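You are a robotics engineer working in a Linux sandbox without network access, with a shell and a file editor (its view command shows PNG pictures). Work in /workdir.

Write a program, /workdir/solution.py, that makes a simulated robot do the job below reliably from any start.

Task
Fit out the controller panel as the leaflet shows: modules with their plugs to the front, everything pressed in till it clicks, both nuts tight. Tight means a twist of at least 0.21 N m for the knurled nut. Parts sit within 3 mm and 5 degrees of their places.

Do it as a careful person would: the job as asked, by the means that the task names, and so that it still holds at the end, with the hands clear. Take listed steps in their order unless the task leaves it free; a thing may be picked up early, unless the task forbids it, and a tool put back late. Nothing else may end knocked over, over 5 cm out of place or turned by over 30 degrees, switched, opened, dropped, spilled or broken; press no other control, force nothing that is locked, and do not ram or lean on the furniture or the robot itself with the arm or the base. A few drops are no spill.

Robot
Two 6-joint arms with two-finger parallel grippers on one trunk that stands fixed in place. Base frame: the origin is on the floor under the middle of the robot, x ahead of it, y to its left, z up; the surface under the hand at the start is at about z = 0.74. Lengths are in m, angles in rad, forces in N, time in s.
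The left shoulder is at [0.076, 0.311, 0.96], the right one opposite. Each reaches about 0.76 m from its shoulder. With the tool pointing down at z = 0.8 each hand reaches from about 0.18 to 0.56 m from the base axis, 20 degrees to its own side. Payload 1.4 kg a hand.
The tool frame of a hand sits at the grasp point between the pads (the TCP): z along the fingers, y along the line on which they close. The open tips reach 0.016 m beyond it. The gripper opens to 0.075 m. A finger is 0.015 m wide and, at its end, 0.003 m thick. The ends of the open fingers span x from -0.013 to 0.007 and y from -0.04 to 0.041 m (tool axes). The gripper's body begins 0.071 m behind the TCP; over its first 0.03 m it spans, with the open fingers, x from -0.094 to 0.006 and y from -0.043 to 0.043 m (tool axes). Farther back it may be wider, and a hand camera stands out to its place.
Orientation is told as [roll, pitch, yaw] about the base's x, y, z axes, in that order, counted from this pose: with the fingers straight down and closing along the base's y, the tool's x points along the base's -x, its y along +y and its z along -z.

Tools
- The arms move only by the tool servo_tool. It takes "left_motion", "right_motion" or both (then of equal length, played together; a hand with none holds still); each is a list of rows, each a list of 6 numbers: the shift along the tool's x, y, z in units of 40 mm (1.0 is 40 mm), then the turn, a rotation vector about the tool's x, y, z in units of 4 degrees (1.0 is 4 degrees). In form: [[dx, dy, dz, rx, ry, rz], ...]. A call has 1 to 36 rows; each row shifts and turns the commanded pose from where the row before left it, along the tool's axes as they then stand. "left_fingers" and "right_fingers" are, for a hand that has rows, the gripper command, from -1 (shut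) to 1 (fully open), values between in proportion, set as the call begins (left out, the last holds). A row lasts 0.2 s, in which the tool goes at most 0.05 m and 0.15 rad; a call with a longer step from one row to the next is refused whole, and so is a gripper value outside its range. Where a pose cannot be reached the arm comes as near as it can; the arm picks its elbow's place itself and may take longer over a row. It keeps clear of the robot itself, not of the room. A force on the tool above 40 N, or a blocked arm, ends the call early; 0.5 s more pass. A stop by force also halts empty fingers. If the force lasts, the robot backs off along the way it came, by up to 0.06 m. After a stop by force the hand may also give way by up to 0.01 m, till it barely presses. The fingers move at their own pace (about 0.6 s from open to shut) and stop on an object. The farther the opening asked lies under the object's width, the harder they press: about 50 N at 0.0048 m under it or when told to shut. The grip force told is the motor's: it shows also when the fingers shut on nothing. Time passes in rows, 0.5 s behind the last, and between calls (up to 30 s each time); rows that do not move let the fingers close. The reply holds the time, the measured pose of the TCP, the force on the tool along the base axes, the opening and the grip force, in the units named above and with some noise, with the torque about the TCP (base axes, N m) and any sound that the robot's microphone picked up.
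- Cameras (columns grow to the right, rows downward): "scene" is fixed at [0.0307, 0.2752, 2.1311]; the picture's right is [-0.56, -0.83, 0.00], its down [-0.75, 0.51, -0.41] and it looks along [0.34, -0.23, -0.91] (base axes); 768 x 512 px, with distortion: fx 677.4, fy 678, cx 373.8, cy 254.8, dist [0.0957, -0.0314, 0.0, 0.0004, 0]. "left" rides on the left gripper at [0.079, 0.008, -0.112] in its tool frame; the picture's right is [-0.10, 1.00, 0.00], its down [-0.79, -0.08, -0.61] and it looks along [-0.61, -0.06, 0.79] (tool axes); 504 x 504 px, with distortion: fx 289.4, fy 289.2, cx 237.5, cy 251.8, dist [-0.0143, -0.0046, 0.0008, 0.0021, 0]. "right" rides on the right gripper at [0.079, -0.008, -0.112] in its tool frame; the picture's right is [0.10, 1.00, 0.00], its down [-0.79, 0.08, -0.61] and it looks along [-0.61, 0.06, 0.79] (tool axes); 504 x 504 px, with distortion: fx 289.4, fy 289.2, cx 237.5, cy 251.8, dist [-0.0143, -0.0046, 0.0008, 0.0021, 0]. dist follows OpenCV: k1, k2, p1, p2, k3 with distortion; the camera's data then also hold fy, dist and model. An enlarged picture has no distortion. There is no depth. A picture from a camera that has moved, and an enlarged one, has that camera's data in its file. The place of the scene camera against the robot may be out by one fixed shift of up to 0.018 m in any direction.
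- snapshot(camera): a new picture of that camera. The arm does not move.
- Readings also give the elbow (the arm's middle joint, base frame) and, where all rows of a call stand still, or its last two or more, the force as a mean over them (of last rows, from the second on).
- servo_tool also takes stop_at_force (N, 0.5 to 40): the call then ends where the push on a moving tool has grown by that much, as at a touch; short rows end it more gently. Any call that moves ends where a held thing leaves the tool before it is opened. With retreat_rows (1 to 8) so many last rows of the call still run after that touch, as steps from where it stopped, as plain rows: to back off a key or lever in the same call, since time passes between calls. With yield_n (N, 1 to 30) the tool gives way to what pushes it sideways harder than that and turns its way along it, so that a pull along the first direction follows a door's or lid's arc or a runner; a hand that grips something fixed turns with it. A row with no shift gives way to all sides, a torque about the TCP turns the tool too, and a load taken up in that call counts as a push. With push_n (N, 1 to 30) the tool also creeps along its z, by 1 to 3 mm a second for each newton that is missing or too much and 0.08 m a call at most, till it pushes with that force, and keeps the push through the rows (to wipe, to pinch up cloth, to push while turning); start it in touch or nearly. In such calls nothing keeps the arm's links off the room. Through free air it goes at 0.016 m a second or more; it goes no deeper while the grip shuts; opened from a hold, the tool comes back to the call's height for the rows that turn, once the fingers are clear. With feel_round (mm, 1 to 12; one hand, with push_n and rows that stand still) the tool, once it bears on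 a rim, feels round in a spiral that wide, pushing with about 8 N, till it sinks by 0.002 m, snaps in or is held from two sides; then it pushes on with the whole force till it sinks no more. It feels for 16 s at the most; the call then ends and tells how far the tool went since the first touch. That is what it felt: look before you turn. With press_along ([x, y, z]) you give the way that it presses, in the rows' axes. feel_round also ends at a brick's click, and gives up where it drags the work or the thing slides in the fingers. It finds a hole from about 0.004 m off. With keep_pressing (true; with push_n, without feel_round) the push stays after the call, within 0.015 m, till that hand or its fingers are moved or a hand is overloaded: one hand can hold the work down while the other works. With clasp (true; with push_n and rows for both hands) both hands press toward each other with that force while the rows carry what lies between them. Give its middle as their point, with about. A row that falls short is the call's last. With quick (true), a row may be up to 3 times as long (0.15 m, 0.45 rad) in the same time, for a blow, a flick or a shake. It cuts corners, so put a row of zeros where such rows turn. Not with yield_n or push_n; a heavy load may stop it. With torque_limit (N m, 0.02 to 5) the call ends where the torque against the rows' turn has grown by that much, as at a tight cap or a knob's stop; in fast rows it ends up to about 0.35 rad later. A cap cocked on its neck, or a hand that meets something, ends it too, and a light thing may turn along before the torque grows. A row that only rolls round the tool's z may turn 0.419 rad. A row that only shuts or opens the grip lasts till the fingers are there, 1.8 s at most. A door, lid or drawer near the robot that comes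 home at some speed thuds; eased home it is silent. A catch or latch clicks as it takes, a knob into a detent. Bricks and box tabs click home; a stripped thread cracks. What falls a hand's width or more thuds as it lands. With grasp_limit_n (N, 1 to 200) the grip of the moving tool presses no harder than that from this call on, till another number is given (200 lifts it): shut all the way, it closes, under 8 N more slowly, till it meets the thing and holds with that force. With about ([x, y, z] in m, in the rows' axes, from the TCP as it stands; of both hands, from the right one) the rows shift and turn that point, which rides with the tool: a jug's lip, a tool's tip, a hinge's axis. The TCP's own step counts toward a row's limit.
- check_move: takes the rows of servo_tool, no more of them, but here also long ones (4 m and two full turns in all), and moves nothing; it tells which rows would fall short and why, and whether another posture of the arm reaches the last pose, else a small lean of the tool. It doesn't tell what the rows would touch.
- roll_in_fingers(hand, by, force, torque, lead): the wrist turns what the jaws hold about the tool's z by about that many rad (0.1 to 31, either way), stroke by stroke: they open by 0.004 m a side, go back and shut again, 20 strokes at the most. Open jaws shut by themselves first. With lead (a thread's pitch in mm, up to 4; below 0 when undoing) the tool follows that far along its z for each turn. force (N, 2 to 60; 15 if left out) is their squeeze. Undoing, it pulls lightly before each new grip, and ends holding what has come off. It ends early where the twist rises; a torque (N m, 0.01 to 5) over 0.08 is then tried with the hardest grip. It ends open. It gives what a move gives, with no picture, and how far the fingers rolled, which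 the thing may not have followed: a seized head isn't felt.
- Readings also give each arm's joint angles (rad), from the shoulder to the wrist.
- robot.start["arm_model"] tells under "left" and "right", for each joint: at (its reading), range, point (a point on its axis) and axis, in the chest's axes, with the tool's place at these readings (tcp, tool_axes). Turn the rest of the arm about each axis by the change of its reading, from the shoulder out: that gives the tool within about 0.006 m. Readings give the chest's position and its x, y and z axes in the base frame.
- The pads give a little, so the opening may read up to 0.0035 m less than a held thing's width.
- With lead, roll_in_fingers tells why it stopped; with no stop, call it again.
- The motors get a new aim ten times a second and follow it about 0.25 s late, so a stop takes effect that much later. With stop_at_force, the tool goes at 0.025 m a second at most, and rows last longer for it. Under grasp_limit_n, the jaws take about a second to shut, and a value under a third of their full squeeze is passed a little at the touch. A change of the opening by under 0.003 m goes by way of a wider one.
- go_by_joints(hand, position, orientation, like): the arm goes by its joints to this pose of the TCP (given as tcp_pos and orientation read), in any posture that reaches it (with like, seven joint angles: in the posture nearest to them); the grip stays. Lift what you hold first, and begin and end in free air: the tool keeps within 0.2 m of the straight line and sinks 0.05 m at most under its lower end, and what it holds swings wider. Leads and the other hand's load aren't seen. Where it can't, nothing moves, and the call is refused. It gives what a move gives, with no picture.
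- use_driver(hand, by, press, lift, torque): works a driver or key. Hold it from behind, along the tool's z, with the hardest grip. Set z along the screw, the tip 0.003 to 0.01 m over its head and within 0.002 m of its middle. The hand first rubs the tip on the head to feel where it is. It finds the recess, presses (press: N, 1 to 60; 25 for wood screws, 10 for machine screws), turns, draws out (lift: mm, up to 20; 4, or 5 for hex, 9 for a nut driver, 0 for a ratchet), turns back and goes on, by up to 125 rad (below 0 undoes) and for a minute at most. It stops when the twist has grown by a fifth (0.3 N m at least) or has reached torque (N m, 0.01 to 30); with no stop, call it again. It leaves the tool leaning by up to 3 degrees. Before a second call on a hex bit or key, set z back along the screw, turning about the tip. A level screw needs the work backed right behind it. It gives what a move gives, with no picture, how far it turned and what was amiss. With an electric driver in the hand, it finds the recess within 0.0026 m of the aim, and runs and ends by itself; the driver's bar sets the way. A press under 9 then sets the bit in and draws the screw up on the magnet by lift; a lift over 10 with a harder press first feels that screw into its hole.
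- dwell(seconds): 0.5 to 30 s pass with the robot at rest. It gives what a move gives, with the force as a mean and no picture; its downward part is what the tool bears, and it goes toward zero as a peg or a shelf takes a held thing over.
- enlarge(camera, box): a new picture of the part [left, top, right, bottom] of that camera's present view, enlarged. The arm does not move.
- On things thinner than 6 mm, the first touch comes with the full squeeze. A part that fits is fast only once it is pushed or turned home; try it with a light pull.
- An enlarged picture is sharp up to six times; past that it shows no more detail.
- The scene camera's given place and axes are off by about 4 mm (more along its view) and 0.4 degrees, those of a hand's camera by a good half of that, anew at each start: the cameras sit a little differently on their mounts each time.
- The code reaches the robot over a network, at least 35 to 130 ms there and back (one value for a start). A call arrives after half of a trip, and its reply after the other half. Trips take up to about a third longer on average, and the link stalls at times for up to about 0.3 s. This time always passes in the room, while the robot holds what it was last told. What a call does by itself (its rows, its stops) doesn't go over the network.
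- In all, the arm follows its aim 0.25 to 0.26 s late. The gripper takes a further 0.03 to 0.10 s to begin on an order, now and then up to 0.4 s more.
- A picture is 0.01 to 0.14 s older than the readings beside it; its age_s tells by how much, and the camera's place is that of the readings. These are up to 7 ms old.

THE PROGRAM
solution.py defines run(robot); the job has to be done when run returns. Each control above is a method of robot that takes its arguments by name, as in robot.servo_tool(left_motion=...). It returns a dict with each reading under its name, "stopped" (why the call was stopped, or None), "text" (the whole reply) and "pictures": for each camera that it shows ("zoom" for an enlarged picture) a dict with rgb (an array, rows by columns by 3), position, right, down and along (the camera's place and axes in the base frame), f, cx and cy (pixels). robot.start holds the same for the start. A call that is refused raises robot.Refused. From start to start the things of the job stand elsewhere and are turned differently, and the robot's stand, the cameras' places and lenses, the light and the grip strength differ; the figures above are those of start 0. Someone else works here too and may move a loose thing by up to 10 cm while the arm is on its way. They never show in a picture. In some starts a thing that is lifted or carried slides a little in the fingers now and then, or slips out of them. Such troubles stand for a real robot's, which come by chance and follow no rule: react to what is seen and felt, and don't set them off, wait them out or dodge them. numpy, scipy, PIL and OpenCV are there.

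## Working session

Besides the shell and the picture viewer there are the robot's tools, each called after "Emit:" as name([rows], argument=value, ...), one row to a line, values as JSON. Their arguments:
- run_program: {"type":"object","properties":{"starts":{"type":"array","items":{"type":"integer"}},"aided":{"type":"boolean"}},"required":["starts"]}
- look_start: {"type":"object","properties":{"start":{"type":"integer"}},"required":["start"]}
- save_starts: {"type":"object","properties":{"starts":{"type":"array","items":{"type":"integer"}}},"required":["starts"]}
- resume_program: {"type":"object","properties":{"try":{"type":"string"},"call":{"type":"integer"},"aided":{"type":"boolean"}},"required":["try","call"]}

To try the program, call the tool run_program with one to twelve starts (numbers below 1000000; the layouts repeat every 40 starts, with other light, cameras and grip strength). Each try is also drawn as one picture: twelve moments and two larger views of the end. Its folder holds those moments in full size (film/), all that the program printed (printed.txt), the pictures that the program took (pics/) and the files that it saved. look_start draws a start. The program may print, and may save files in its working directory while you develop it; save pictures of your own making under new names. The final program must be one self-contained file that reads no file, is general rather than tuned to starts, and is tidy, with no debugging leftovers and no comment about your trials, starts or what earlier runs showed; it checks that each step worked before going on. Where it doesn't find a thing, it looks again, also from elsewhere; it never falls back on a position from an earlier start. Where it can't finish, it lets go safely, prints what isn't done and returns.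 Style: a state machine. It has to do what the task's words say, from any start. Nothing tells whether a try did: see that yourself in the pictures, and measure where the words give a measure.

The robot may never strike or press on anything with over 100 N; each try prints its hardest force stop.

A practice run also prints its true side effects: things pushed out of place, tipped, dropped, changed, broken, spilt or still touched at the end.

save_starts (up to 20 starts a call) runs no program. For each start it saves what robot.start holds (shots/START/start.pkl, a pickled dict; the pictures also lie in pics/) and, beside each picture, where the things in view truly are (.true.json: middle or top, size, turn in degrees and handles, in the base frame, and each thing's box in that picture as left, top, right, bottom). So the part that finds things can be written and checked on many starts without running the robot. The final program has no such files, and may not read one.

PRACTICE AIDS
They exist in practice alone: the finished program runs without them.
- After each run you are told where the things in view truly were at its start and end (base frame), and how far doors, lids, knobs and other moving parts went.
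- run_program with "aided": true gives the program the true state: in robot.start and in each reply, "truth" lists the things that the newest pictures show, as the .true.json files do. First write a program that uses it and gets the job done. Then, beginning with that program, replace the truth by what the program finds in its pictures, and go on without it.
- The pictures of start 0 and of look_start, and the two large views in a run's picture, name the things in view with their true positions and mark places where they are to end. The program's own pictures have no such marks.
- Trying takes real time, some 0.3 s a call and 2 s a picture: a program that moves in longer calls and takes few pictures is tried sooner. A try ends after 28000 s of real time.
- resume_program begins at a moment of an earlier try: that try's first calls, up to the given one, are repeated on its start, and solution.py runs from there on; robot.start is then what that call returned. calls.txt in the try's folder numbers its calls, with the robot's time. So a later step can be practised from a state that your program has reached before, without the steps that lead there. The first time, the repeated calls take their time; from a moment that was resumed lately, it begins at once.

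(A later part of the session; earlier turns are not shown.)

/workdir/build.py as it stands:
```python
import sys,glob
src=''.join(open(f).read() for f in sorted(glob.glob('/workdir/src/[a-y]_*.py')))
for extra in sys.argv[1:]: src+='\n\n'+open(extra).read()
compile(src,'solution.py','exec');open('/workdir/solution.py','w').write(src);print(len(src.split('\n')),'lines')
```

```bash
cd /workdir; wc -l src/*.py; cat src/h_job.py
```

```text
   140 src/a_geo.py
   360 src/b_vis.py
   270 src/c_parts.py
   290 src/d_arm.py
   362 src/e_hand.py
   259 src/f_find.py
   384 src/g_plan.py
   753 src/h_job.py
  2818 total


# ---------------------------------------------------------------- the job

CLICK_FORCES = (16, 20, 24)
TOP_GRIP = 6.5
TIGHT, TWIST_DOUBT = 0.21, 0.2
PATIENCE = {"survey": 4, "survey_by_hand": 4, "find": 10, "land": 120, "adjust": 120, "push": 80, "screw": 80}


class Job:
    """The state machine. Each state is a method that does one step, checks it and gives the next state."""

    def __init__(self, robot):
        self.robot = robot
        self.panel = Thing("panel", panel_shape())
        self.parts = parts_list(self.panel)
        self.waiting = list(self.parts)
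        self.done = []
        self.fixtures = [Thing("plug rack", rack_shape(192, 9)), Thing("fuse rack", rack_shape(114, 14)),
                         Thing("rest", rest_shape())]
        self.things = [self.panel] + self.fixtures + self.waiting
        self.hands = [Hand(robot, side, self.things) for side in HANDS]
        self.scene_fix = np.eye(4)
        self.midway = {MODULE: 1.68, PLUG: 1.68}
        self.ghosts = []
        self.hunches = {}
        self.failures = []
        self.tugs = []
        self.tries = collections.Counter()
        self.part = self.hand = self.planner = self.move = self.origin = None
        self.descent = self.miss = self.tug = self.strokes = self.heights = None
        self.inspected = False
        self.misses = 0

    def run(self):
        state = self.survey
        while state is not None:
            self.tries[state.__name__] += 1
            if self.tries[state.__name__] > PATIENCE.get(state.__name__, 24):
                state = self.finish
            try:
                state = state()
            except (Trouble, self.robot.Refused) as trouble:
                print(f"{state.__name__}: {trouble}")
                state = None if state == self.finish else self.recover

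    # ------------------------------------------------------------ looking

    def scene_view(self):
        """The scene camera's view of the work area, sharpened by enlarged pictures, with both arms out of the way."""
        for hand in self.hands:
            hand.park()
        whole = Picture(self.robot.snapshot(camera="scene")["pictures"]["scene"])
        pixels = whole.project([(x, y, TABLE_Z + 0.02) for x in (0.31, 0.83) for y in (-0.48, 0.48)])
        low, high = pixels.min(0).clip(0, whole.size), pixels.max(0).clip(0, whole.size)
        size = whole.size * whole.focal[0] * 0.75 * MM / np.linalg.norm(whole.eye - (0.57, 0, TABLE_Z))
        counts = np.ceil((high - low) / (0.9 * size)).astype(int)
        pictures = [whole]
        for corner in itertools.product(*map(np.linspace, low, high - size, counts)):
            reply = self.robot.enlarge(camera="scene", box=[int(v) for v in np.r_[corner, corner + size]])
            pictures.append(Picture(reply["pictures"]["zoom"]))
        for picture in pictures:
            picture.pose = self.scene_fix @ picture.pose
        return Overview(pictures, doubt_of((3, 3, 0.3), (0.3, 0.3, 2)))

    def hand_view(self, hand, point):
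        """A hand camera's view down on a point of the table, set right by the panel if it shows; and its picture."""
        self.use(hand)
        picture = hand.look_at(np.asarray(point))
        if self.panel.pose is not None:
            hand.sight(self.panel, picture)
        picture.pose = hand.pose @ hand.mount
        gripper = gripper_shape(round(hand.opening), False), hand.pose
        return Overview([picture] + hand.sharp_pictures(), doubt_of((4, 4, 0.7), (0.5, 0.5, 2)), gripper), picture

    def all_views(self):
        """Views of the table from both hands, from near to far, and from the scene camera."""
        aside = turned_about(UP, 2.4 * self.tries["find"], np.array([0.02, 0, 0]))[:2] * (self.tries["find"] > 1)
        return [self.hand_view(hand, (x, y * hand.way) + aside)[0] for hand in self.hands[::-1]
                for x, y in ((0.42, 0.25), (0.57, 0.3), (0.7, 0.3))] + [self.scene_view()]

    def search_for(self, things, views, ghosts=()):
        """Searches the views for the things and notes those that they show. The larger ones come first, and a part
        that fits only poorly waits till the others have taken their places."""
        order = ["module", "rack", "bar", "relay", "fuse", "plug", "nut", "rest"]
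        old = {thing: thing.pose for thing in things}
        for thing in things:
            thing.pose = None
        queue = sorted(things, key=lambda thing: order.index(thing.name.split()[-1]))
        for number, thing in enumerate(queue):
            known = [other for other in self.things if other.pose is not None] + list(ghosts)
            sought = thing.from_afar if thing.loose else thing
            lost = bool(self.tries["find"] or self.misses > 1) and sought.name == self.part.from_afar.name
            fit, view = search_views(views, sought, known, lost)
            least = FOUND - 0.04 * min(self.tries["find"], 3) * (old[thing] is None) if thing.loose else 0.35
            if thing.loose and 0.35 < fit.score < SURE and number < len(things) - 1:
                queue.append(thing)
            elif fit.score > least:
                thing.lies(fit.pose, fit.doubt + view.doubt)
                thing.lightness = view.lightness(thing.shape, fit.pose) if fit.score > 0.65 else None
            elif fit.score > 0.35:
                self.hunches[thing] = fit.pose[:2, 3]
        for kind in self.midway:
            self.tell_grey_from_white(kind)
        for thing, pose in old.items():
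            if thing.pose is None and pose is not None and not any(
                    other.pose is not None and other.loose and np.linalg.norm(other.pose[:3, 3] - pose[:3, 3]) < 15 * MM
                    for other in self.things):
                thing.pose = pose

    def tell_grey_from_white(self, kind):
        """Of a grey and a white part, the lighter is the white one.
        Where only one was plainly seen, it is judged by what lies midway."""
        pair = [part for part in self.waiting if part.kind is kind and part.colour in ("grey", "white")]
        if len(pair) == 2:
            seen = [None if part.pose is None else part.lightness for part in pair]
            grey, white = (lightness or self.midway[kind] for lightness in seen)
            if grey > white:
                self.swap(*pair)
            if all(seen) and abs(np.log(grey / white)) > 0.15:
                self.midway[kind] = np.sqrt(grey * white)

    def search_by_hand(self, hand, point):
        """Searches around a point of the table for what is missing; gives the picture."""
        view, picture = self.hand_view(hand, point)
        self.search_for([thing for thing in self.things if thing.pose is None], [view])
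        return picture

    def use(self, hand):
        self.hand = hand
        for other in self.hands:
            if other is not hand:
                other.park()

    def survey(self):
        """Finds the panel, and by it how the scene camera truly stands."""
        self.scene_fix = np.eye(4)
        view = self.scene_view()
        fit = search(view, self.panel, [])
        if fit.score < 0.45:
            return self.survey_by_hand
        fit = view.fit(self.panel, fit.pose, doubt_of((10, 10, 12), (0.5, 0.5, 1)), (), (7, 4, 3, 3))
        self.note_panel(fit.pose)
        self.scene_fix = self.panel.pose @ inv(fit.pose)
        return self.calibrate

    def survey_by_hand(self):
        """Looks for the panel with the hands' cameras, where the scene camera doesn't show it."""
        self.scene_fix = np.eye(4)
        self.panel.pose = None
        for y, hand in itertools.product((0.05, 0.25), self.hands):
            view, picture = self.hand_view(hand, (0.55, y * hand.way))
            fit = search(view, self.panel, [])
            if fit.pose is not None:
                fit = hand.find(self.panel, picture, fit.pose, doubt_of(12, 3), fit.pose[:3, 3])
            if fit.score > PLAIN:
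                self.note_panel(nudged(fit.pose, np.r_[0, 0, 0, turn_between(fit.pose[:3, 2], UP)], picture.eye))
                return self.calibrate
        return self.survey

    def note_panel(self, pose):
        """The panel lies level on the table, and all else is measured against it."""
        self.panel.lies(frame((*pose[:2, 3], TABLE_Z)) @ yawed(yaw_of(pose)), doubt_of(0.15, 0.07))

    def calibrate(self):
        """Lets each hand learn how its camera sits and how far its arm is out, by looking at the panel."""
        for hand in self.hands:
            hand.calibrate()
        for hand in self.hands:
            self.use(hand)
            seen = 0
            for x, y, z, lean in ((-130, 110, 180, 12), (-35, 30, 140, 35)):
                hand.travel(self.panel.pose @ shift(x, y * hand.way, z) @ leaning(0, lean * DEG), FULL_OPENING, 3)
                seen += hand.sight(self.panel, hand.picture())
            if not seen:
                return self.survey_by_hand
        return self.take_stock

    def take_stock(self):
        """Finds all things on the table; the bar once more, when it is known what it may rest on."""
        views = self.all_views()
        for things in (self.things[1:], [part for part in self.waiting if part.kind is BAR]):
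            self.search_for(things, views)
        return self.tour

    def find(self):
        """Looks for all waiting parts anew; every other time, not where that was in vain."""
        self.search_for(list(self.waiting), self.all_views(), self.ghosts if self.tries["find"] % 2 else ())
        return self.tour

    def tour(self):
        """Goes over the table with the hands' cameras while a part is missing; first to where it seemed to show."""
        for part in self.waiting:
            spot = self.hunches.pop(part, None)
            if part.pose is None and spot is not None:
                self.search_by_hand(self.hands[int(spot[1] < 0)], spot)
        spots = [(0.55, 0.03), (0.64, 0.45), (0.68, 0.15), (0.33, 0.08), (0.4, 0.47)]
        aside = turned_about(UP, 2.4 * self.tries["tour"], np.array([0.03, 0, 0]))[:2]
        for (x, y), hand in itertools.product(spots, self.hands):
            if all(part.pose is not None for part in self.waiting):
                break
            self.search_by_hand(hand, (x, y * hand.way) + aside)
        return self.choose

    def look_around(self):
        """Looks for the part around the spot where it was last known to be, on the table and up on the panel."""
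        hand, part = self.hand, self.part
        last, part.pose = part.pose, None
        self.misses += 1
        picture = self.search_by_hand(hand, last[:2, 3])
        if part.pose is None or np.linalg.norm(last[:2, 3] - part.goal[:2, 3]) < 25 * MM:
            fit = hand.find(part, picture, last, doubt_of(5, 5), last[:3, 3])
            if fit.score > PLAIN:
                part.lies(fit.pose, fit.doubt + doubt_of(2, 1))
        return self.shun(last) if part.pose is None or self.misses % 4 == 0 else self.choose

    def shun(self, pose):
        """Notes that the part wasn't to be had at a pose, so that it is sought elsewhere first."""
        self.ghosts = self.ghosts[-3:] + [Thing("ghost", self.part.shape, True).lies(pose)]
        self.part.pose = None
        return self.find

    # ------------------------------------------------------------ choosing

    def choose(self):
        """Takes up the next part in the leaflet's order; of two like parts, the one that is easier to get."""
        if any(hand.popped for hand in self.hands):
            return self.inspect
        if not self.waiting:
            return self.finish
        if self.waiting[0].kind is BAR and not self.inspected:
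            return self.inspect
        self.part = part = self.waiting[0]
        twin = next((other for other in self.waiting[1:] if other.name == part.name and other.pose is not None), None)
        if twin is not None:
            efforts = []
            for _ in range(2):
                efforts.append(self.effort(part))
                self.swap(part, twin)
            if efforts[1] < efforts[0] or part.pose is None:
                self.swap(part, twin)
        return self.find if part.pose is None else self.way_home() or self.plan

    def effort(self, part):
        if part.pose is not None and np.linalg.norm(part.pose[:2, 3] - part.goal[:2, 3]) < 10 * MM:
            return 0.0
        move = None if part.pose is None else self.plan_for(part).next_move()
        return np.inf if move is None else move.cost

    def way_home(self):
        """The state that brings the part home if it already stands in its place."""
        if self.part.started and self.tries["press"] < 6:
            return self.reach_nut if self.part.kind is NUT else self.press
        return None

    @staticmethod
    def swap(part, twin):
        for note in ("pose", "doubt", "lightness"):
            vars(part)[note], vars(twin)[note] = vars(twin)[note], vars(part)[note]

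    def plan_for(self, part, things=None):
        return Planner(self.hands, part, self.things if things is None else things, self.failures)

    def plan(self):
        """Finds a move for the next part. Where that is awkward, the bar is pulled nearer or room is made first."""
        self.part = part = self.waiting[0]
        self.planner = self.plan_for(part)
        self.move = move = self.planner.next_move()
        in_vain = [tug for tug in self.tugs if np.linalg.norm(gap(tug.origin, part.pose)[:3]) < 12 * MM
                   and abs(tilt_of(tug.origin) - tilt_of(part.pose)) < ASLANT]
        if part.kind is BAR and (move is None or self.hard_to_grip(move) and len(in_vain) < 2 and len(self.tugs) < 8):
            self.tug = Drag(self.hands, part, self.things, in_vain)
            if np.isfinite(self.tug.cost):
                return self.drag
        if move is None or move.cost > AWKWARD and self.tries["set_down"] < 3:
            self.make_room(np.inf if move is None else move.cost)
        return self.shun(part.pose) if self.move is None else self.approach

    def hard_to_grip(self, move):
        """Whether the bar doesn't lie flat, or the fingers would have to turn it far where they have little hold."""
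        bar = self.part
        return tilt_of(bar.pose) > ASLANT or move.skew > 20 * DEG and (bar.on_table or len(self.failures) > 2)

    def make_room(self, cost):
        """Where a much easier move is barred by loose parts, plans to take the worst of these out of the way."""
        easy = self.plan_for(self.part, [thing for thing in self.things if not thing.loose]).next_move()
        if easy is None or easy.cost > cost - 2.5:
            return
        least = self.plan_for(self.part, []).hindrance(easy)
        harms = {other: self.plan_for(self.part, [other]).hindrance(easy) - least
                 for other in self.waiting[1:] if other.pose is not None}
< truncated lines 302-463 >
...     descent.run()
        pose = self.hand.load_in_place()
        if pose is None:
            return self.back_off
        self.miss = gap(self.over_seat(0), pose)
        if np.linalg.norm(self.miss[:2]) > 12 * MM or self.miss[2] > 10 * MM:
            return self.back_off
        if kind is NUT and self.sunk(self.miss) > 5:
            return self.push
        if kind is NUT:
            # It rests on the stud, so what height it seems to have is an error along the line of sight.
            sight = pose[:3, 3] - (self.hand.pose @ self.hand.mount)[:3, 3]
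            self.miss[:2] -= sight[:2] / min(sight[2], -np.linalg.norm(sight[:2])) * np.clip(self.miss[2], -2 * MM, MM)
            return self.adjust
        aside = np.abs(self.miss[:2] - descent.spot).max() / MM + abs(self.miss[5]) * BAR_HOLE * (kind is BAR)
        return self.push if self.sunk(self.miss) > 1.5 or aside < 1.5 + 0.1 * descent.runs else self.adjust

    def adjust(self):
        if self.descent.runs >= (12 if self.part.kind is NUT else 8):
            return self.back_off
        self.descent.take_out(self.miss)
        return self.land

    def back_off(self):
        """Lifts the part off to begin again, every other time with a new grip."""
        self.hand.relax()
        self.hand.lift(25)
        return self.hover if self.tries["back_off"] % 2 else self.set_down

    def push(self):
        """Pushes the part in, harder and with a wiggle if need be. One that came in aslant only goes partway."""
        hand, kind, descent = self.hand, self.part.kind, self.descent
        aslant = tilt_of(self.move.target) > 1 * DEG
        if kind is BAR:
            forces, depth, enough, least = (6, 7), kind.touch, 14, 9
        elif kind is NUT:
            forces, depth, enough, least = (5, 5), kind.touch - kind.catch, 7.5, 5.5
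        elif aslant:
            forces, depth, enough, least = (7, 8), kind.touch - kind.catch, 3, 2.5
        else:
            forces, depth, enough, least = CLICK_FORCES, kind.touch, np.inf, min(3.5, kind.touch - kind.catch - 0.3)
        aside = self.miss[:2] - descent.spot
        sunk, righting = self.sunk(self.miss), np.zeros(2)
        for i, force in enumerate(forces):
            if sunk > 1.5:
                step, steer = np.r_[righting, (2 - depth) * MM], (0, 0)
            else:
                step, steer = np.zeros(3), -2 * aside / max(np.linalg.norm(aside), 1 * MM)
            descent.press(force, step, steer, 1.5 * (i > 0), 0.15 * (i > 0 and kind is BAR))
            if hand.heard("snap"):
                return self.let_go
            pose = hand.load_in_place()
            miss = self.miss if pose is None else gap(self.over_seat(0), pose)
            if np.linalg.norm(miss[:2]) > 8 * MM:
                return self.back_off
            sunk = sunk if pose is None else self.sunk(miss)
            if kind is MODULE and pose is not None and not aslant:
                righting = np.clip(2 * gap_at(pose, self.over_seat(0), hand.pose[:3, 3])[:2], -6 * MM, 6 * MM)
            if sunk > enough or i > 0 and sunk < least:
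                break
        if sunk < least:
            return self.adjust
        return self.regrip if aslant else self.let_go

    def regrip(self):
        """Takes the module that stands aslant in its bay by its very top, where the fingers clear its neighbour."""
        hand, part = self.hand, self.part
        hand.relax()
        part.lies(hand.pose @ hand.hold, doubt_of(2, 2))
        goal, level = hand.pose, (part.kind.height - TOP_GRIP) * MM
        hand.release(5)
        for look in range(4):
            excess, goal_excess = (level - apply(inv(part.pose) @ pose, PAD * MM)[:, 2].min()
                                   for pose in (hand.pose, goal))
            if look and abs(excess) < 1.2 * MM:
                break
            hand.glide([frame(part.pose[:3, 2] * goal_excess) @ goal], 0.2)
            picture = hand.close_up(part, part.pose)
            fit = hand.find(part, picture, part.pose, doubt_of(2, 2), hand.pose[:3, 3])
            part.pose = fit.pose if fit.score > SEEN else part.pose
        hand.send(hand.aim, 0, still=2)
        if abs(hand.opening - self.move.width + 1) > 3:
            hand.grip(self.move.width + 5)
            hand.lift(25)
            return self.check
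        hand.load, hand.hold = part, inv(hand.pose) @ part.pose
        picture = hand.close_up(part, part.pose, part.goal)
        hand.sight(self.panel, picture, part.goal[:3, 3])
        hand.sight_load(picture, 2, 2)
        self.move.target = part.goal
        self.miss = gap(self.over_seat(0), hand.pose @ hand.hold)
        self.descent = Descent(hand, self.over_seat(0) @ inv(hand.hold), self.over_seat(0)[:3, 3])
        return self.push

    def let_go(self):
        """Opens the fingers and lifts them off; beside a module's neighbour, no wider than need be."""
        hand, part = self.hand, self.part
        hand.relax()
        part.lies(hand.pose @ hand.hold, doubt_of(2, 2))
        if part.kind is MODULE:
            hand.release(3.5, -part.goal[:3, 1] * MM)
        else:
            hand.release(5)
        hand.lift(32)
        return self.reach_nut if part.kind is NUT else self.check

    def check(self):
        """Looks whether the part sits in its place, and whether it has clicked."""
        hand, part = self.hand, self.part
        seat = part.nearest_seat(part.pose)
        picture = hand.close_up(part, seat, raised(seat, 10 * MM))
        hand.sight(self.panel, picture, seat[:3, 3])
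        clicked = hand.heard("snap")
        part.clicked |= clicked
        shares = (0,) if clicked else (0, 0.5, 1) if part.kind is BAR else (0.8,)
        fit = max((hand.find(part, picture, between(seat, part.pose, share), doubt_of((1, 1, 3), 2), seat[:3, 3])
                   for share in shares), key=lambda fit: fit.score)
        if fit.score < (PLAIN if part.kind is BAR else SEEN):
            return self.fitted if clicked else self.look_around
        part.pose = fit.pose
        off = part.off_seat(fit.pose)
        if not part.started:
            return self.fitted if clicked and off[2] < 4.5 * MM else self.plan
        level = tilt_of(fit.pose) < (1.5 if part.kind is BAR else 3) * DEG or self.tries["press"] >= 3
        if clicked or off[2] < 1.5 * MM and level and (part.clicked or part.kind is BAR):
            return self.fitted
        return self.way_home() or self.plan

    def press(self):
        """Presses a part home that stands in its place. The fingertips stand apart on it, so that it can't rock."""
        part = self.part
        length, width, _ = np.ptp(part.shape.solids[0][2], axis=0) / MM
        opening = max(width - 11, 0)
        spot = np.array([np.clip(70 * part.pose[2, 0], -length / 5, length / 5), 0, part.kind.height]) * MM
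        top = apply(part.pose, spot)
        righting = (apply(part.nearest_seat(part.pose), spot) - top) * (1, 1, 0)
        tools = [leaning(yaw_of(self.panel.pose) + yaw * DEG, lean * DEG)
                 for yaw in range(-30, 31, 15) for lean in range(10, 61, 5)]
        poses = np.array([frame(top) @ shift(*-apply(tool, FINGER_TIP)) @ tool for tool in tools])
        terrain = Terrain([thing for thing in self.things if thing is not part])
        costs = [strain(hand, raised(poses, 2 * MM), opening, terrain) + (hand is not self.hand)
                 + 3 * poses[:, 2, 2] + np.abs(poses[:, 0, 1]) for hand in self.hands]
        if not np.isfinite(costs).any():
            return self.plan
        side, best = np.unravel_index(np.argmin(costs), np.shape(costs))
        hand = self.hands[side]
        self.use(hand)
        hand.travel(raised(poses[best], 16 * MM), opening)
        hand.sight(self.panel, hand.picture(), top)
        descent = Descent(hand, poses[best], top)
        hand.sounds.clear()
        descent.run()
        for i, force in enumerate((8, 8) if part.kind is BAR else CLICK_FORCES[:2]):
            if not hand.heard("snap"):
                descent.press(force, 0.6 * righting, wiggle=1.5 * i)
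        hand.relax()
        hand.glide([raised(hand.pose, 20 * MM)], 0.4, 40)
        return self.check

    # ------------------------------------------------------------ the nuts

    def measure_nut(self):
        """How many mm the nut stands over its seat; None where it isn't seen on its stud."""
        hand, part = self.hand, self.part
        picture = hand.close_up(part, part.pose, part.goal)
        hand.sight(self.panel, picture, part.pose[:3, 3])
        fit = hand.find(part, picture, part.pose, doubt_of((0.7, 0.7, 2.5), 1), part.pose[:3, 3])
        if fit.score < 0.8 * SEEN:
            return None
        part.pose = raised(part.goal, fit.pose[2, 3] - part.goal[2, 3])
        return (part.pose[2, 3] - part.goal[2, 3]) / MM

    def reach_nut(self):
        """Brings the open fingers around the nut on its stud."""
        part = self.part
        part.lies(raised(part.goal, np.clip(part.pose[2, 3] - part.goal[2, 3], 0, NUT.catch * MM)), doubt_of(2, 2))
        self.strokes = Strokes(self.hands, part, Terrain([thing for thing in self.things if thing is not part]))
        self.use(self.strokes.hand)
        self.hand.travel(self.strokes.start(NUT.catch + 22), Strokes.OPENING)
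        height = self.measure_nut()
        if height is None:
            return self.look_around
        self.hand.glide([self.strokes.start(height + 6)], 0.3)
        self.hand.sight(self.panel, self.hand.close_up(part, part.pose), part.pose[:3, 3])
        self.hand.glide([self.strokes.start(height)], 0.2)
        self.heights = [height]
        return self.tighten if height < 1.5 and self.tries["screw"] > 8 else self.screw

    def screw(self):
        """Gives the nut a stroke and watches it sink."""
        heights = self.heights
        self.strokes.line_up(heights[-1])
        self.strokes.turn(heights[-1])
        self.strokes.go_back(heights[-1])
        height = self.measure_nut()
        if height is None:
            self.hand.lift(30)
            return self.reach_nut
        heights.append(height)
        return self.tighten if len(heights) > 2 and heights[-3] - height < 0.4 and height < 1.5 else self.screw

    def tighten(self):
        """Twists the nut tight; screws on where it turns out not to be down yet."""
        height = self.heights[-1]
        self.strokes.line_up(height)
        twist = self.strokes.tighten()
        if twist < max(Strokes.FIRM - 0.05 * (self.tries["tighten"] - 1), TIGHT + TWIST_DOUBT):
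            self.strokes.go_back(height)
            return self.screw
        print(f"A nut stands a twist that reads {twist:.2f} N m.")
        self.hand.grip(Strokes.OPENING)
        self.hand.lift(40)
        return self.fitted

    def fitted(self):
        """Counts the part as one with the panel from now on."""
        self.done.append(self.part)
        self.assemble(self.done)
        self.waiting.remove(self.part)
        self.things.remove(self.part)
        for notes in (self.tries, self.failures, self.ghosts):
            notes.clear()
        return self.choose

    def assemble(self, parts):
        self.panel.shape = functools.reduce(lambda shape, part: shape.joined(part.shape, part.seat), parts,
                                            panel_shape())

    def inspect(self):
        """Looks over the parts that have clicked in, and puts those that have come loose back on the list."""
        self.inspected = not any(part.kind.foot for part in self.waiting)
        plugged = [part.colour for part in self.done if part.kind is PLUG]
        bare = [part for part in self.done if not (part.kind is MODULE and part.colour in plugged)]
        for row in filter(None, ([part for part in bare if part.kind is kind] for kind in (MODULE, PLUG, RELAY, FUSE))):
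            aside = np.mean([part.seat[1, 3] for part in row]) / MM
            hand = self.hands[0 if aside > -10 else 1]
            self.use(hand)
            hand.travel(self.panel.pose @ shift(-90, aside, 135) @ leaning(0, 20 * DEG), FULL_OPENING, 3)
            hand.sight(self.panel, hand.picture())
            for part in row:
                self.assemble([other for other in self.done if other is not part])
                if not self.still_home(part):
                    self.done.remove(part)
                    self.things.append(part)
                    self.waiting = sorted(self.waiting + [part], key=self.parts.index)
                self.assemble(self.done)
        for hand in self.hands:
            hand.popped = False
        return self.choose

    def still_home(self, part):
        """Whether a part is still pressed in; if not, notes where it is."""
        hand, seat = self.hand, part.goal
        picture = hand.close_up(part, seat, raised(seat, 10 * MM))
        hand.sight(self.panel, picture, seat[:3, 3])
        fit = hand.find(part, picture, raised(seat, 1.5 * MM), doubt_of((0.7, 0.7, 3), 1.5), seat[:3, 3])
        part.lies(fit.pose if fit.score > SEEN else None, doubt_of(2, 2))
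        sits_well = part.off_seat(fit.pose)[2] < 2.6 * MM and tilt_of(fit.pose) < 4 * DEG
        return fit.count < 30 or fit.score > 0.3 and (fit.score < SEEN or sits_well)

    # ------------------------------------------------------------ trouble and the end

    def recover(self):
        """After a move was cut short or the load was lost: backs off upward and carries on from there."""
        hand = self.hand
        if hand is None or self.panel.pose is None:
            return self.survey
        if hand.load and hand.heard("snap"):
            return self.let_go
        opening = None if hand.load else min(hand.opening + 8, FULL_OPENING)
        if hand.overstretched:
            hand.fold_back()
        hand.send(hand.q + hand.lag[:, 0], opening, grasp_limit_n=200)
        if not hand.hoist(hand.aloft(raised(hand.pose, 20 * MM))):
            return self.let_go
        if self.part is None:
            return self.calibrate if self.tries["calibrate"] < 2 else self.take_stock
        if hand.load:
            return self.carry if self.tries["recover"] % 4 else self.set_down
        lying = self.part in self.waiting and self.part.pose is not None and not self.part.started
        return self.look_around if lying else self.choose

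    def finish(self):
        """Tells what isn't done, puts down what a hand still holds and takes both hands away."""
        if self.waiting:
            print("Not done:", ", ".join(part.name for part in self.waiting))
        else:
            print("The panel is fitted out.")
        with contextlib.suppress(Trouble, self.robot.Refused):
            if self.hand is not None and self.hand.load:
                self.set_down()
        for hand, _ in itertools.product(self.hands, range(3)):
            with contextlib.suppress(Trouble, self.robot.Refused):
                if not hand.parked:
                    hand.release(8)
                    hand.park()


def run(robot):
    Job(robot).run()
```

```bash
cd /workdir; sed -n 235,350p runs/031_start27/log.txt | cut -c1-260
```

```text
[214 346s] == look_around blue module
[216 351s]    fit#80 panel 0.90/373 d [-0.9 -6.3 -0.2 -0.8  0.  -0.3] prior [7.4 9.4 6.2 1.  0.9 0.9] post [0.5 0.2 0.6 0.2 0.2 0.1] 0.0s
[218 351s]    search blue module 0.95 v0/1 80 [ 363. -120.  740.] up [ -0.  -0. 100.] L1.09
[218 351s]     blue module [ 363. -120.  740.    0.    0.  -23.]
[218 351s] == choose blue module
[218 351s] == plan blue module
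[218 351s]     blue module right lean 65 from 67 to 90 tip [ 0. 10. 44.] skew 0 seat dz 0 cost 3.3
[218 351s] == approach blue module
[222 366s]    fit#81 blue module 0.75/98 d [-7.2  1.1 -2.1 -0.   0.8 -0.2] prior [7.8 5.6 4.7 0.9 1.3 2.2] post [0.2 0.7 0.3 0.6 0.3 2.1] 0.2s
[222 366s] == pick blue module
[224 368s]    fit#82 blue module 0.86/198 d [-0.3  0.3  2.2 -0.2 -0.1  0.5] prior [4.8 3.9 1.5 0.7 0.8 2.1] post [0.1 0.2 0.1 0.3 0.2 0.4] 0.0s
[228 375s]    fit#83 blue module 0.93/195 d [-0.3 -1.2  1.1  1.3 -2.2  0.4] prior [1.3 2.8 3.  2.8 1.3 0.7] post [0.1 0.2 0.  0.4 0.2 0.4] 0.0s
[228 375s]     opening 55.8 hold vs plan [ 1.7  1.6  0.4  2.1 -1.5  0.5]
[228 375s] == carry blue module
[228 375s]     blue module right lean 67 to 90 tip [-0. 10. 43.] skew 0 seat dz 6 cost 3.3
[228 375s] == hover blue module
[231 382s]    fit#84 blue module 0.92/97 d [ 0.3 -0.  -0.2  0.1 -1.4  0.2] prior [0.6 2.  2.  2.  0.7 0.7] post [0.1 0.5 0.1 0.9 0.2 0.6] 0.0s
[231 382s]    fit#85 panel 0.65/444 d [ 8.6  4.   4.6  0.4 -0.9  0. ] prior [5.4 4.7 5.8 0.7 1.1 0.7] post [0.1 0.2 0.1 0.1 0.1 0.1] 0.5s
[233 385s]    fit#86 panel 0.38/489 d [-0.3  0.3  0.9  0.4 -0.1  0.1] prior [1.3 1.  1.1 0.2 0.3 0.2] post [0.1 0.6 0.2 0.1 0.1 0.1] 0.5s
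[233 385s]    fit#87 panel 0.58/499 d [ 4.8 -0.2  1.   0.3 -0.1 -0.3] prior [3.1 2.4 2.6 0.5 0.8 0.5] post [0.1 0.2 0.1 0.  0.1 0. ] 0.6s
[233 385s]    fit#88 blue module 0.91/151 d [ 0.2  0.   0.1 -0.1 -1.5  0.2] prior [0.6 1.  1.  1.  0.7 0.7] post [0.1 0.3 0.  0.5 0.1 0.5] 0.0s
[233 385s] == land blue module
[235 389s]    fit#89 panel 0.54/408 d [ 1.5  2.1 -2.  -0.9 -0.4  0.9] prior [2.  2.  2.  0.6 0.6 0.6] post [0.1 0.2 0.1 0.1 0.1 0.1] 0.6s
[235 389s]    fit#90 blue module 0.76/169 d [ 0.3  0.2 -0.  -1.8 -1.7  0.2] prior [0.6 1.  1.  1.  0.7 0.7] post [0.1 0.3 0.1 0.6 0.1 0.5] 0.2s
[235 389s]     in place [-2.8  2.5 14.7  4.9 -0.   0.1]
[235 389s]     miss [-2.8  2.5  4.7  0.4 -0.   0.1] F [-14.   -3.4   7.4]
[235 389s] == adjust blue module
[235 389s] == land blue module
[236 391s]    >> servo_tool stopped in row 5 (right hand): the force on the tool passed its limit at 40 N (the readings are from after the stop); the commanded pose is now the measured one stopped in row 5 (right hand): the force on the tool passed its limit a
[236 391s]     TROUBLE stopped in row 5 (right hand): the force on the tool passed its limit at 40 N (the readings are from after the stop); the commanded pose is now the measured one
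[236 391s] == recover blue module
[239 395s] == carry blue module
[239 395s]     blue module right lean 69 to 90 tip [-1. 10. 44.] skew 0 seat dz 6 cost 3.8
[239 395s] == hover blue module
[242 399s]    fit#91 blue module 0.84/98 d [ 0.3  0.2 -0.   0.8 -1.4  0.1] prior [0.6 2.  2.  2.  0.7 0.7] post [0.1 0.5 0.1 1.1 0.2 0.6] 0.0s
[242 399s]    fit#92 panel 0.63/447 d [-1.3  1.8 -0.8 -0.1  0.2  0.1] prior [2.2 1.9 2.1 0.3 0.5 0.3] post [0.1 0.2 0.1 0.1 0.1 0.1] 0.5s
[244 401s]    fit#93 panel 0.62/455 d [ 2.8  0.1  1.2  0.2 -0.2 -0.1] prior [0.9 0.7 0.8 0.2 0.2 0.1] post [0.1 0.2 0.1 0.  0.1 0.1] 0.6s
[244 401s]    fit#94 blue module 0.84/166 d [ 0.2 -0.1  0.1 -0.1 -1.5  0.1] prior [0.6 1.  1.  1.  0.7 0.7] post [0.1 0.3 0.1 0.6 0.1 0.5] 0.0s
[244 401s] == land blue module
[245 404s]    >> servo_tool stopped in row 5 (right hand): the force on the tool passed its limit at 40 N (the readings are from after the stop); the commanded pose is now the measured one stopped in row 5 (right hand): the force on the tool passed its limit a
[245 404s]     TROUBLE stopped in row 5 (right hand): the force on the tool passed its limit at 40 N (the readings are from after the stop); the commanded pose is now the measured one
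[245 404s] == recover blue module
[248 407s] == carry blue module
[248 407s]     blue module right lean 70 to 90 tip [-1. 10. 44.] skew 0 seat dz 6 cost 4.3
[248 407s] == hover blue module
[251 411s]    fit#95 blue module 0.86/98 d [ 0.4 -0.2 -0.1  0.3 -1.3  0. ] prior [0.6 2.  2.  2.  0.7 0.7] post [0.1 0.5 0.1 1.1 0.2 0.6] 0.0s
[251 411s]    fit#96 panel 0.24/495 d [-0.7  4.2  3.5  0.3 -0.6  0.5] prior [2.2 2.  2.2 0.3 0.5 0.3] post [0.3 0.5 0.3 0.1 0.1 0.1] 0.5s
[251 411s]    fit#97 panel 0.27/495 d [ 2.1  1.   6.3 -0.  -0.1 -0.5] prior [5.3 5.  5.3 0.7 1.2 0.7] post [0.4 0.6 0.2 0.1 0.1 0.1] 0.5s
[251 411s] == back_off blue module
[252 414s]    >> servo_tool stopped in row 2 (right hand): the force on the tool passed its limit at 40 N (the readings are from after the stop); the commanded pose is now the measured one stopped in row 2 (right hand): the force on the tool passed its limit a
[252 414s]     TROUBLE stopped in row 2 (right hand): the force on the tool passed its limit at 40 N (the readings are from after the stop); the commanded pose is now the measured one
[252 414s] == recover blue module
[255 418s] == carry blue module
[255 418s]     blue module right lean 70 to 90 tip [-1. 10. 44.] skew 0 seat dz 6 cost 4.3
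[255 418s] == hover blue module
[258 421s]    fit#98 blue module 0.84/97 d [ 0.3  0.1 -0.   0.1 -1.4  0.1] prior [0.6 2.  2.  2.  0.7 0.7] post [0.1 0.5 0.1 1.1 0.2 0.6] 0.0s
[258 421s]    fit#99 panel 0.63/447 d [-2.3  0.9 -1.1 -0.2  0.2  0.1] prior [3.  2.6 2.9 0.4 0.7 0.4] post [0.1 0.2 0.1 0.1 0.1 0.1] 0.5s
[260 423s]    fit#100 panel 0.53/516 d [ 0.8 -0.2 -0.4  0.1 -0.1  0.2] prior [0.8 0.7 0.7 0.2 0.2 0.1] post [0.  0.1 0.1 0.  0.1 0. ] 0.6s
[260 423s]    fit#101 panel 0.54/511 d [ 0.9 -1.7 -1.2 -0.4 -0.2  0. ] prior [2.  1.6 1.7 0.4 0.5 0.4] post [0.  0.1 0.1 0.  0.1 0. ] 0.6s
[260 423s]    fit#102 blue module 0.88/156 d [ 0.2 -0.1  0.1 -0.1 -1.5  0.2] prior [0.6 1.  1.  1.  0.7 0.7] post [0.1 0.3 0.  0.5 0.1 0.5] 0.0s
[260 423s] == land blue module
[262 428s]    fit#103 panel 0.75/309 d [-1.1 -6.1 -2.1 -0.6 -0.3 -0.8] prior [2.  2.  2.  0.6 0.6 0.6] post [0.1 0.3 0.1 0.1 0.1 0.1] 0.5s
[262 428s]    fit#104 blue module 0.94/137 d [ 0.2  0.2  0.  -0.6 -1.4  0.2] prior [0.6 1.  1.  1.  0.7 0.7] post [0.1 0.3 0.1 0.6 0.1 0.5] 0.0s
[262 428s]     in place [-1.9  7.7 11.6  7.   1.   1.6]
[262 428s]     miss [-1.9  7.7  1.6  1.   0.9  1.7] F [-7.7 -1.3  4.1]
[262 428s] == adjust blue module
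[262 428s] == land blue module
[264 431s]    fit#105 panel 0.62/392 d [-1.3  0.4 -6.2 -0.1 -0.2 -0. ] prior [2.  2.  2.  0.6 0.6 0.6] post [0.1 0.3 0.1 0.  0.1 0.1] 0.5s
[264 431s]    fit#106 blue module 0.93/151 d [ 0.2  0.2 -0.  -0.6 -1.4  0.2] prior [0.6 1.  1.  1.  0.7 0.7] post [0.1 0.2 0.1 0.5 0.1 0.5] 0.0s
[264 431s]     in place [-0.3 -5.6 13.6  4.7  0.1 -0.6]
[264 431s]     miss [-0.3 -5.6  3.6 -1.3  0.1 -0.6] F [-5.7 -0.7  4.5]
[264 431s] == adjust blue module
[264 431s] == land blue module
[266 435s]    fit#107 panel 0.70/362 d [-1.5 -1.1 -4.3  0.1 -0.   1.2] prior [2.  2.  2.  0.6 0.6 0.6] post [0.1 0.3 0.1 0.1 0.1 0.1] 0.6s
[266 435s]    fit#108 blue module 0.95/146 d [ 0.2  0.1  0.  -0.2 -1.4  0.1] prior [0.6 1.  1.  1.  0.7 0.7] post [0.1 0.2 0.1 0.6 0.1 0.5] 0.0s
[266 435s]     in place [ 1.1 -2.1 12.9  5.2 -0.1 -1.9]
[266 435s]     miss [ 1.1 -2.1  2.9 -0.8 -0.  -1.9] F [ 6.2 -0.8  4.8]
[266 435s] == adjust blue module
[266 435s] == land blue module
[268 439s]    fit#109 panel 0.65/359 d [-0.3 -0.1 -4.9 -0.4  0.5  0.9] prior [2.  2.  2.  0.6 0.6 0.6] post [0.1 0.4 0.1 0.1 0.1 0.1] 0.6s
[268 439s]    fit#110 blue module 0.94/145 d [ 0.2  0.1  0.  -0.2 -1.4  0.1] prior [0.6 1.  1.  1.  0.7 0.7] post [0.1 0.2 0.1 0.6 0.1 0.5] 0.0s
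[268 439s]     in place [ 1.5 -4.4 13.5  5.3 -0.9 -0.8]
[268 439s]     miss [ 1.5 -4.4  3.5 -0.7 -0.8 -0.8] F [-2.1 -1.3  4.8]
[268 439s] == adjust blue module
[268 439s] == land blue module
[270 443s]    fit#111 panel 0.54/71 d [ 0.  -0.8  2.1 -0.3  1.1  0.4] prior [2.  2.  2.  0.6 0.6 0.6] post [2.  1.9 1.1 0.5 0.3 0.6] 0.4s
[270 443s]    fit#112 blue module 1.00/37 d [-0.   0.  -0.  -0.  -1.1 -0.4] prior [0.6 1.  1.  1.  0.7 0.7] post [0.6 0.9 0.4 1.  0.3 0.7] 0.0s
[270 443s]     in place [-4.3 -0.9 -5.1  5.8  0.4 -0.3]
[270 443s]     miss [ -4.3  -0.9 -15.1  -0.2   0.5  -0.3] F [9.4 0.3 4.1]
[270 443s] == push blue module
[271 446s]     pressed r lean 71 asked 7.0 step [ 0.  0. -4.] got [-63.4  -3.3  -0. ] moved [ 2.9  2.   5.9  0.6 -1.2  0.1]
[272 446s]    fit#113 panel 0.95/109 d [-0.3  0.5 -3.9 -0.  -0.1  0.1] prior [2.  2.  2.  0.6 0.6 0.6] post [1.4 1.9 0.2 0.1 0.1 0.4] 0.4s
[272 446s]    fit#114 blue module 0.94/93 d [ 0.3 -0.2 -0.1  0.2 -1.1 -0.3] prior [0.6 1.  1.  1.  0.7 0.7] post [0.1 0.3 0.1 0.7 0.2 0.6] 0.0s
[272 446s]     in place [0.4 0.4 6.8 6.4 0.4 0.3]
[272 446s]     read [0.1 0.9 3.  6.3 0.3 0.4]
[272 446s] == regrip blue module
[276 451s]    fit#115 blue module 0.97/156 d [-3.3 -1.1 -5.3 -0.5 -2.  -0.7] prior [2. 2. 2. 2. 2. 2.] post [0.1 0.3 0.  0.6 0.1 0.6] 0.3s
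[278 453s]    fit#116 blue module 0.96/164 d [ 2.8 -0.7  0.4 -0.7  1.  -0.1] prior [2. 2. 2. 2. 2. 2.] post [0.1 0.4 0.  0.6 0.1 0.5] 0.0s
[280 454s]    fit#117 panel 0.57/362 d [ 4.2 -4.9  0.4 -0.8 -0.1 -0.8] prior [2.4 2.1 2.4 0.3 0.6 0.3] post [0.1 0.3 0.1 0.1 0.1 0.1] 0.6s
[280 454s]    fit#118 blue module 0.97/151 d [-0.  -0.5  0.5  0.5  0.3 -0.6] prior [0.6 2.  2.  2.  0.7 0.7] post [0.1 0.4 0.  0.6 0.1 0.4] 0.0s
[280 454s]     regripped 55.4 depth 6.3 miss [ 1.1  4.5 -3.   6.7  0.6  0.9]
[280 454s] == push blue module
[281 456s]    >> servo_tool stopped in row 3 (right hand): the force on the tool passed its limit at 40 N (the readings are from after the stop); the commanded pose is now the measured one stopped in row 3 (right hand): the force on the tool passed its limit a
[281 456s]     TROUBLE stopped in row 3 (right hand): the force on the tool passed its limit at 40 N (the readings are from after the stop); the commanded pose is now the measured one
[281 456s] == recover blue module
[284 460s] == set_down blue module
[287 468s]    fit#119 blue module 0.93/199 d [-0.5 -0.9  0.2  1.5 -0.5 -0.4] prior [1.6 2.6 3.  3.5 2.1 0.7] post [0.2 0.3 0.  0.3 0.2 0.4] 0.0s
[292 476s] == look_around blue module
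[294 482s]    fit#120 panel 0.90/331 d [-20.7   4.4  -2.7   0.1   1.6   1.1] prior [10.1  9.3  8.1  1.   1.1  1. ] post [0.7 0.5 0.9 0.2 0.3 0.2] 0.3s
[296 482s]    search blue module 0.95 v0/1 74 [ 373. -121.  740.] up [ -0.  -0. 100.] L1.04
[296 482s]     blue module [ 373. -121.  740.   -0.    0.  -31.]
[296 482s] == choose blue module
[296 482s] == plan blue module
[296 482s]     blue module right lean 40 from -31 to -0 tip [ 2.  0. 44.] skew 0 seat dz 6 cost 3.4
[296 482s] == approach blue module
[299 488s]    fit#121 blue module 0.97/93 d [-4.9  3.9 -0.1  0.3  0.3  0.1] prior [5.4 5.7 2.9 0.9 0.9 2.1] post [0.3 0.3 0.4 0.3 0.3 0.4] 0.0s
```

```bash
cd /workdir; sed -n 300,465p src/h_job.py; grep -n -i "TROUBLE" runs/031_start21/log.txt runs/031_start22/log.txt | cut -c1-200
```

```text
    def drag(self):
        """Pulls the bar nearer or pushes it over."""
        hand, part, tug = self.tug.hand, self.part, self.tug
        self.use(hand)
        hand.travel(tug.start(32), 0)
        self.origin = part.pose
        for height in (12, 2 * tug.hooked):
            if not hand.sight_closely(part, hand.picture()):
                return self.look_around
            if self.has_moved(10, 8):
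                return self.plan
            hand.glide([tug.start(height)], 0.25)
        self.tugs.append(tug)
        tug.run()
        hand.lift(35)
        self.failures.clear()
        self.misses = 0
        return self.look_around

    # ------------------------------------------------------------ picking up

    def above(self, height):
        """The tool's pose for the planned grip, raised till the fingertips are so many mm over the part."""
        part = self.part
        pose = part.footing @ self.move.entry
        up = UP if part.kind is BAR else part.footing[:3, :3] @ upward_axis(part.footing)
        top = (apply(part.pose, part.shape.corners) @ up).max()
        return frame(up * (top + height * MM - (apply(pose, PAD * MM) @ up).min())) @ pose

    def approach(self):
        """Goes over the part and makes sure that it is still there."""
        hand, part, move = self.move.hand, self.part, self.move
        self.use(hand)
        openings = np.minimum(move.span + np.array([18, 13, 8]), FULL_OPENING)
        costs = strain(hand, np.array([part.footing @ move.entry] * 3), openings, self.planner.terrain)
        self.failures.append(move)
        hand.travel(self.above(25), openings[np.argmin(costs + [0, 0.3, 1])])
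        self.origin = part.pose
        if not hand.sight(part, hand.picture()):
            return self.look_around
        self.failures.pop()
        return self.way_home() or (self.plan if self.has_moved(8, 10) else self.pick)

    def has_moved(self, shifts, turns):
        """Whether the part lies more than so many mm or degrees from where the move was planned for it."""
        moved = gap(self.origin, self.part.pose)
        return np.linalg.norm(moved[:3]) > shifts * MM or np.linalg.norm(moved[3:]) > turns * DEG

    def pick(self):
        """Lowers the fingers around the part, shuts them and lifts it. For a flat one they bear on the table."""
        hand, part, move = self.hand, self.part, self.move
        self.failures.append(move)
        hand.sounds.clear()
        for height in (6, 3):
            hand.glide([self.above(height)], 0.5 if height > 3 else 0.2)
            if not hand.sight_closely(part, hand.close_up(part, part.pose)):
                return self.look_around
            if self.has_moved(15, 20):
                return self.plan
            aside = (inv(self.above(height)) @ hand.pose)[1, 3] / MM
            if abs(aside) < (hand.opening - move.span) / 2 - 2.5:
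                break
        entry = part.footing @ move.entry
        hand.glide([entry], 0.2)
        short = gap(entry, hand.pose)[2]
        if short > 1.5 * MM:
            hand.glide([raised(entry, -0.5 * short)], 0.2)
        if gap(entry, hand.pose)[2] > 5 * MM:
            hand.lift(30)
            self.failures += [move, move]
            return self.find if len(self.failures) > 5 else self.plan
        if part.on_table and apply(entry, PAD * MM)[:, 2].min() < TABLE_Z + 4.5 * MM:
            force = -UP * (8 if part.kind is BAR else 2.5)
            hand.send(hand.aim + np.outer((0.5, 1), hand.bend(hand.q, force, entry[:3, 3])))
        slide = (inv(hand.pose) @ entry)[:3, 3] * (1, 0, 1)
        with contextlib.suppress(Blocked):
            hand.send(hand.aim, 0, still=3)
        if not move.width - 4.5 < hand.opening < move.width + 7:
            hand.relax()
            hand.grip(min(move.span + 12, FULL_OPENING))
            hand.lift(30)
            return self.look_around
        hand.load, hand.hold = part, frame(slide) @ inv(move.held)
        self.origin, part.pose, part.clicked = part.footing, None, False
        if not hand.hoist(raised(hand.pose, 45 * MM)) or hand.reading("finger_force") < 15:
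            part.pose = self.origin
            self.failures.append(move)
            hand.relax()
            hand.release(12)
            hand.lift(25)
            return self.look_around
        hand.search_load(hand.close_up(part, hand.pose @ hand.hold), 3)
        self.misses = 0
        return self.carry

    def carry(self):
        """Chooses where to take the part, as it now lies in the fingers."""
        front_seen = self.part.kind is not MODULE or tilt_of(self.origin) < 45 * DEG
        ready = self.part is self.waiting[0] and front_seen and (self.hand.holds_firmly or self.tries["set_down"] > 3)
        self.move = self.planner.load_to_seat(self.hand) if ready else None
        return self.set_down if self.move is None else self.hover

    def set_down(self):
        """Stands the part on the table, to be taken anew."""
        hand, part = self.hand, self.part
        move = self.planner.load_to_stand(hand) or self.planner.load_to_table(hand)
        target = self.origin if move is None else move.target
        hand.travel(raised(target, 25 * MM) @ inv(hand.hold))
        hand.sight_load(hand.close_up(part, hand.pose @ hand.hold), 3, 4)
        hand.glide([raised(target, 14 * MM) @ inv(hand.hold)], 0.3)
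        Descent(hand, target @ inv(hand.hold), target[:3, 3]).run(2.0)
        hand.relax()
        spot = (hand.pose @ hand.hold)[:3, 3]
        part.lies(frame((*spot[:2], target[2, 3]), target[:3, :3]), doubt_of((6, 6, 0.5), (0.7, 0.7, 4)))
        hand.release(8)
        hand.lift(30)
        return self.look_around

    # ------------------------------------------------------------ fitting

    def over_seat(self, height):
        """The part's pose so many mm above where it first touches the panel."""
        part, target = self.part, self.move.target
        return raised(target, part.goal[2, 3] + (part.kind.touch + height) * MM - target[2, 3])

    def hover(self):
        """Brings the part over its seat and measures both."""
        hand, part = self.hand, self.part
        point = self.over_seat(0)[:3, 3]
        steps = np.array([(0, 0, 32), (0, -14, 32), (0, 14, 32), (0, 0, 50), (0, 0, 70)])
        poses = np.array([shift(*self.panel.pose[:3, :3] @ step) @ self.over_seat(0) for step in steps])
        costs = (self.planner.terrain.crowding(poses, part.shape.skin) + [0, 0.3, 0.3, 1.2, 1.8]
                 + lenient_strain(hand, poses @ inv(hand.hold), round(hand.opening), self.planner.terrain))
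        hand.travel(poses[costs.argmin()] @ inv(hand.hold))
        picture, hold = hand.picture(), hand.hold
        seen = hand.search_load(picture, 2)
        if not (hand.sight(self.panel, picture, point) and seen):
            return self.back_off
        if np.linalg.norm(gap(hold, hand.hold)[3:]) > 6 * DEG:
            return self.carry
        hand.glide([self.over_seat(15) @ inv(hand.hold)], 0.3)
        picture = hand.close_up(part, hand.pose @ hand.hold, part.goal)
        hand.sight(self.panel, picture, point)
        hand.sight_load(picture, 1, 1)
        self.descent = Descent(hand, self.over_seat(0) @ inv(hand.hold), point)
        return self.land

    def sunk(self, miss):
        """How many mm the part is in at such a miss; for the bar, at its higher end."""
        return -miss[2] / MM - BAR_HOLE * abs(miss[3]) * (self.part.kind is BAR)

    def land(self):
        """Lands the part lightly on its socket and looks whether it is in, or near enough to be pushed in."""
        kind, descent = self.part.kind, self.descent
        descent.run()
        pose = self.hand.load_in_place()
        if pose is None:
            return self.back_off
        self.miss = gap(self.over_seat(0), pose)
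        if np.linalg.norm(self.miss[:2]) > 12 * MM or self.miss[2] > 10 * MM:
            return self.back_off
        if kind is NUT and self.sunk(self.miss) > 5:
            return self.push
        if kind is NUT:
            # It rests on the stud, so what height it seems to have is an error along the line of sight.
            sight = pose[:3, 3] - (self.hand.pose @ self.hand.mount)[:3, 3]
runs/031_start21/log.txt:652:[457 684s]     TROUBLE stopped in row 4 (right hand): the held thing left the tool; the commanded pose is now the measured one
runs/031_start21/log.txt:1188:[917 1540s]     TROUBLE stopped in row 5 (right hand): the force on the tool passed its limit at 40 N (the readings are from after the stop); the commanded pose is now th
runs/031_start21/log.txt:1322:[1021 1827s]     TROUBLE stopped in row 18 (right hand): the held thing left the tool; the commanded pose is now the measured one
runs/031_start22/log.txt:54:[68 109s]     TROUBLE the part slipped out of the fingers
runs/031_start22/log.txt:100:[115 183s]     TROUBLE the part slipped out of the fingers
```

```bash
cd /workdir; python build.py; grep -n "log(\|_PLAN\|pickle\|open(\|truth\|imwrite" solution.py; grep -n "print(" solution.py; head -30 solution.py; cp solution.py final_032.py; python -c "import solution; print('ok')"; python -m pyflakes solution.py 2>/dev/null
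```

```text
2819 lines
631:        if not known and np.abs(np.log(np.abs(R) @ size / size)).max() < 0.43:
2186:            if all(seen) and abs(np.log(grey / white)) > 0.15:
2110:                print(f"{state.__name__}: {trouble}")
2728:        print(f"A nut stands a twist that reads {twist:.2f} N m.")
2804:            print("Not done:", ", ".join(part.name for part in self.waiting))
2806:            print("The panel is fitted out.")
"""Fits out the controller panel: modules, plugs, relays, fuses, the bar and its two nuts, in the leaflet's order.

Things are found by drawing their known shapes onto the camera pictures. The hand's camera also measures the held part
against the panel, which takes out the errors of the soft arms. The class Job at the end is the state machine:

    survey > calibrate > take_stock > tour > choose > ... > finish

and from choose, for each part:

    plan > approach > pick > carry > hover > land (> adjust > land) > push > let_go > check (> press) > fitted
    a nut goes on from let_go by reach_nut > screw > tighten > fitted

What isn't where it was is sought again (look_around, find); what is gripped badly is put down and taken anew
(set_down); a move that is cut short leads to recover.
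"""
import collections
import contextlib
import dataclasses
import functools
import itertools

import cv2
import numpy as np
from scipy import ndimage
from scipy.spatial import ConvexHull
from scipy.spatial.transform import Rotation

MM = 1e-3
DEG = np.pi / 180
TABLE_Z = 0.74
ok
```

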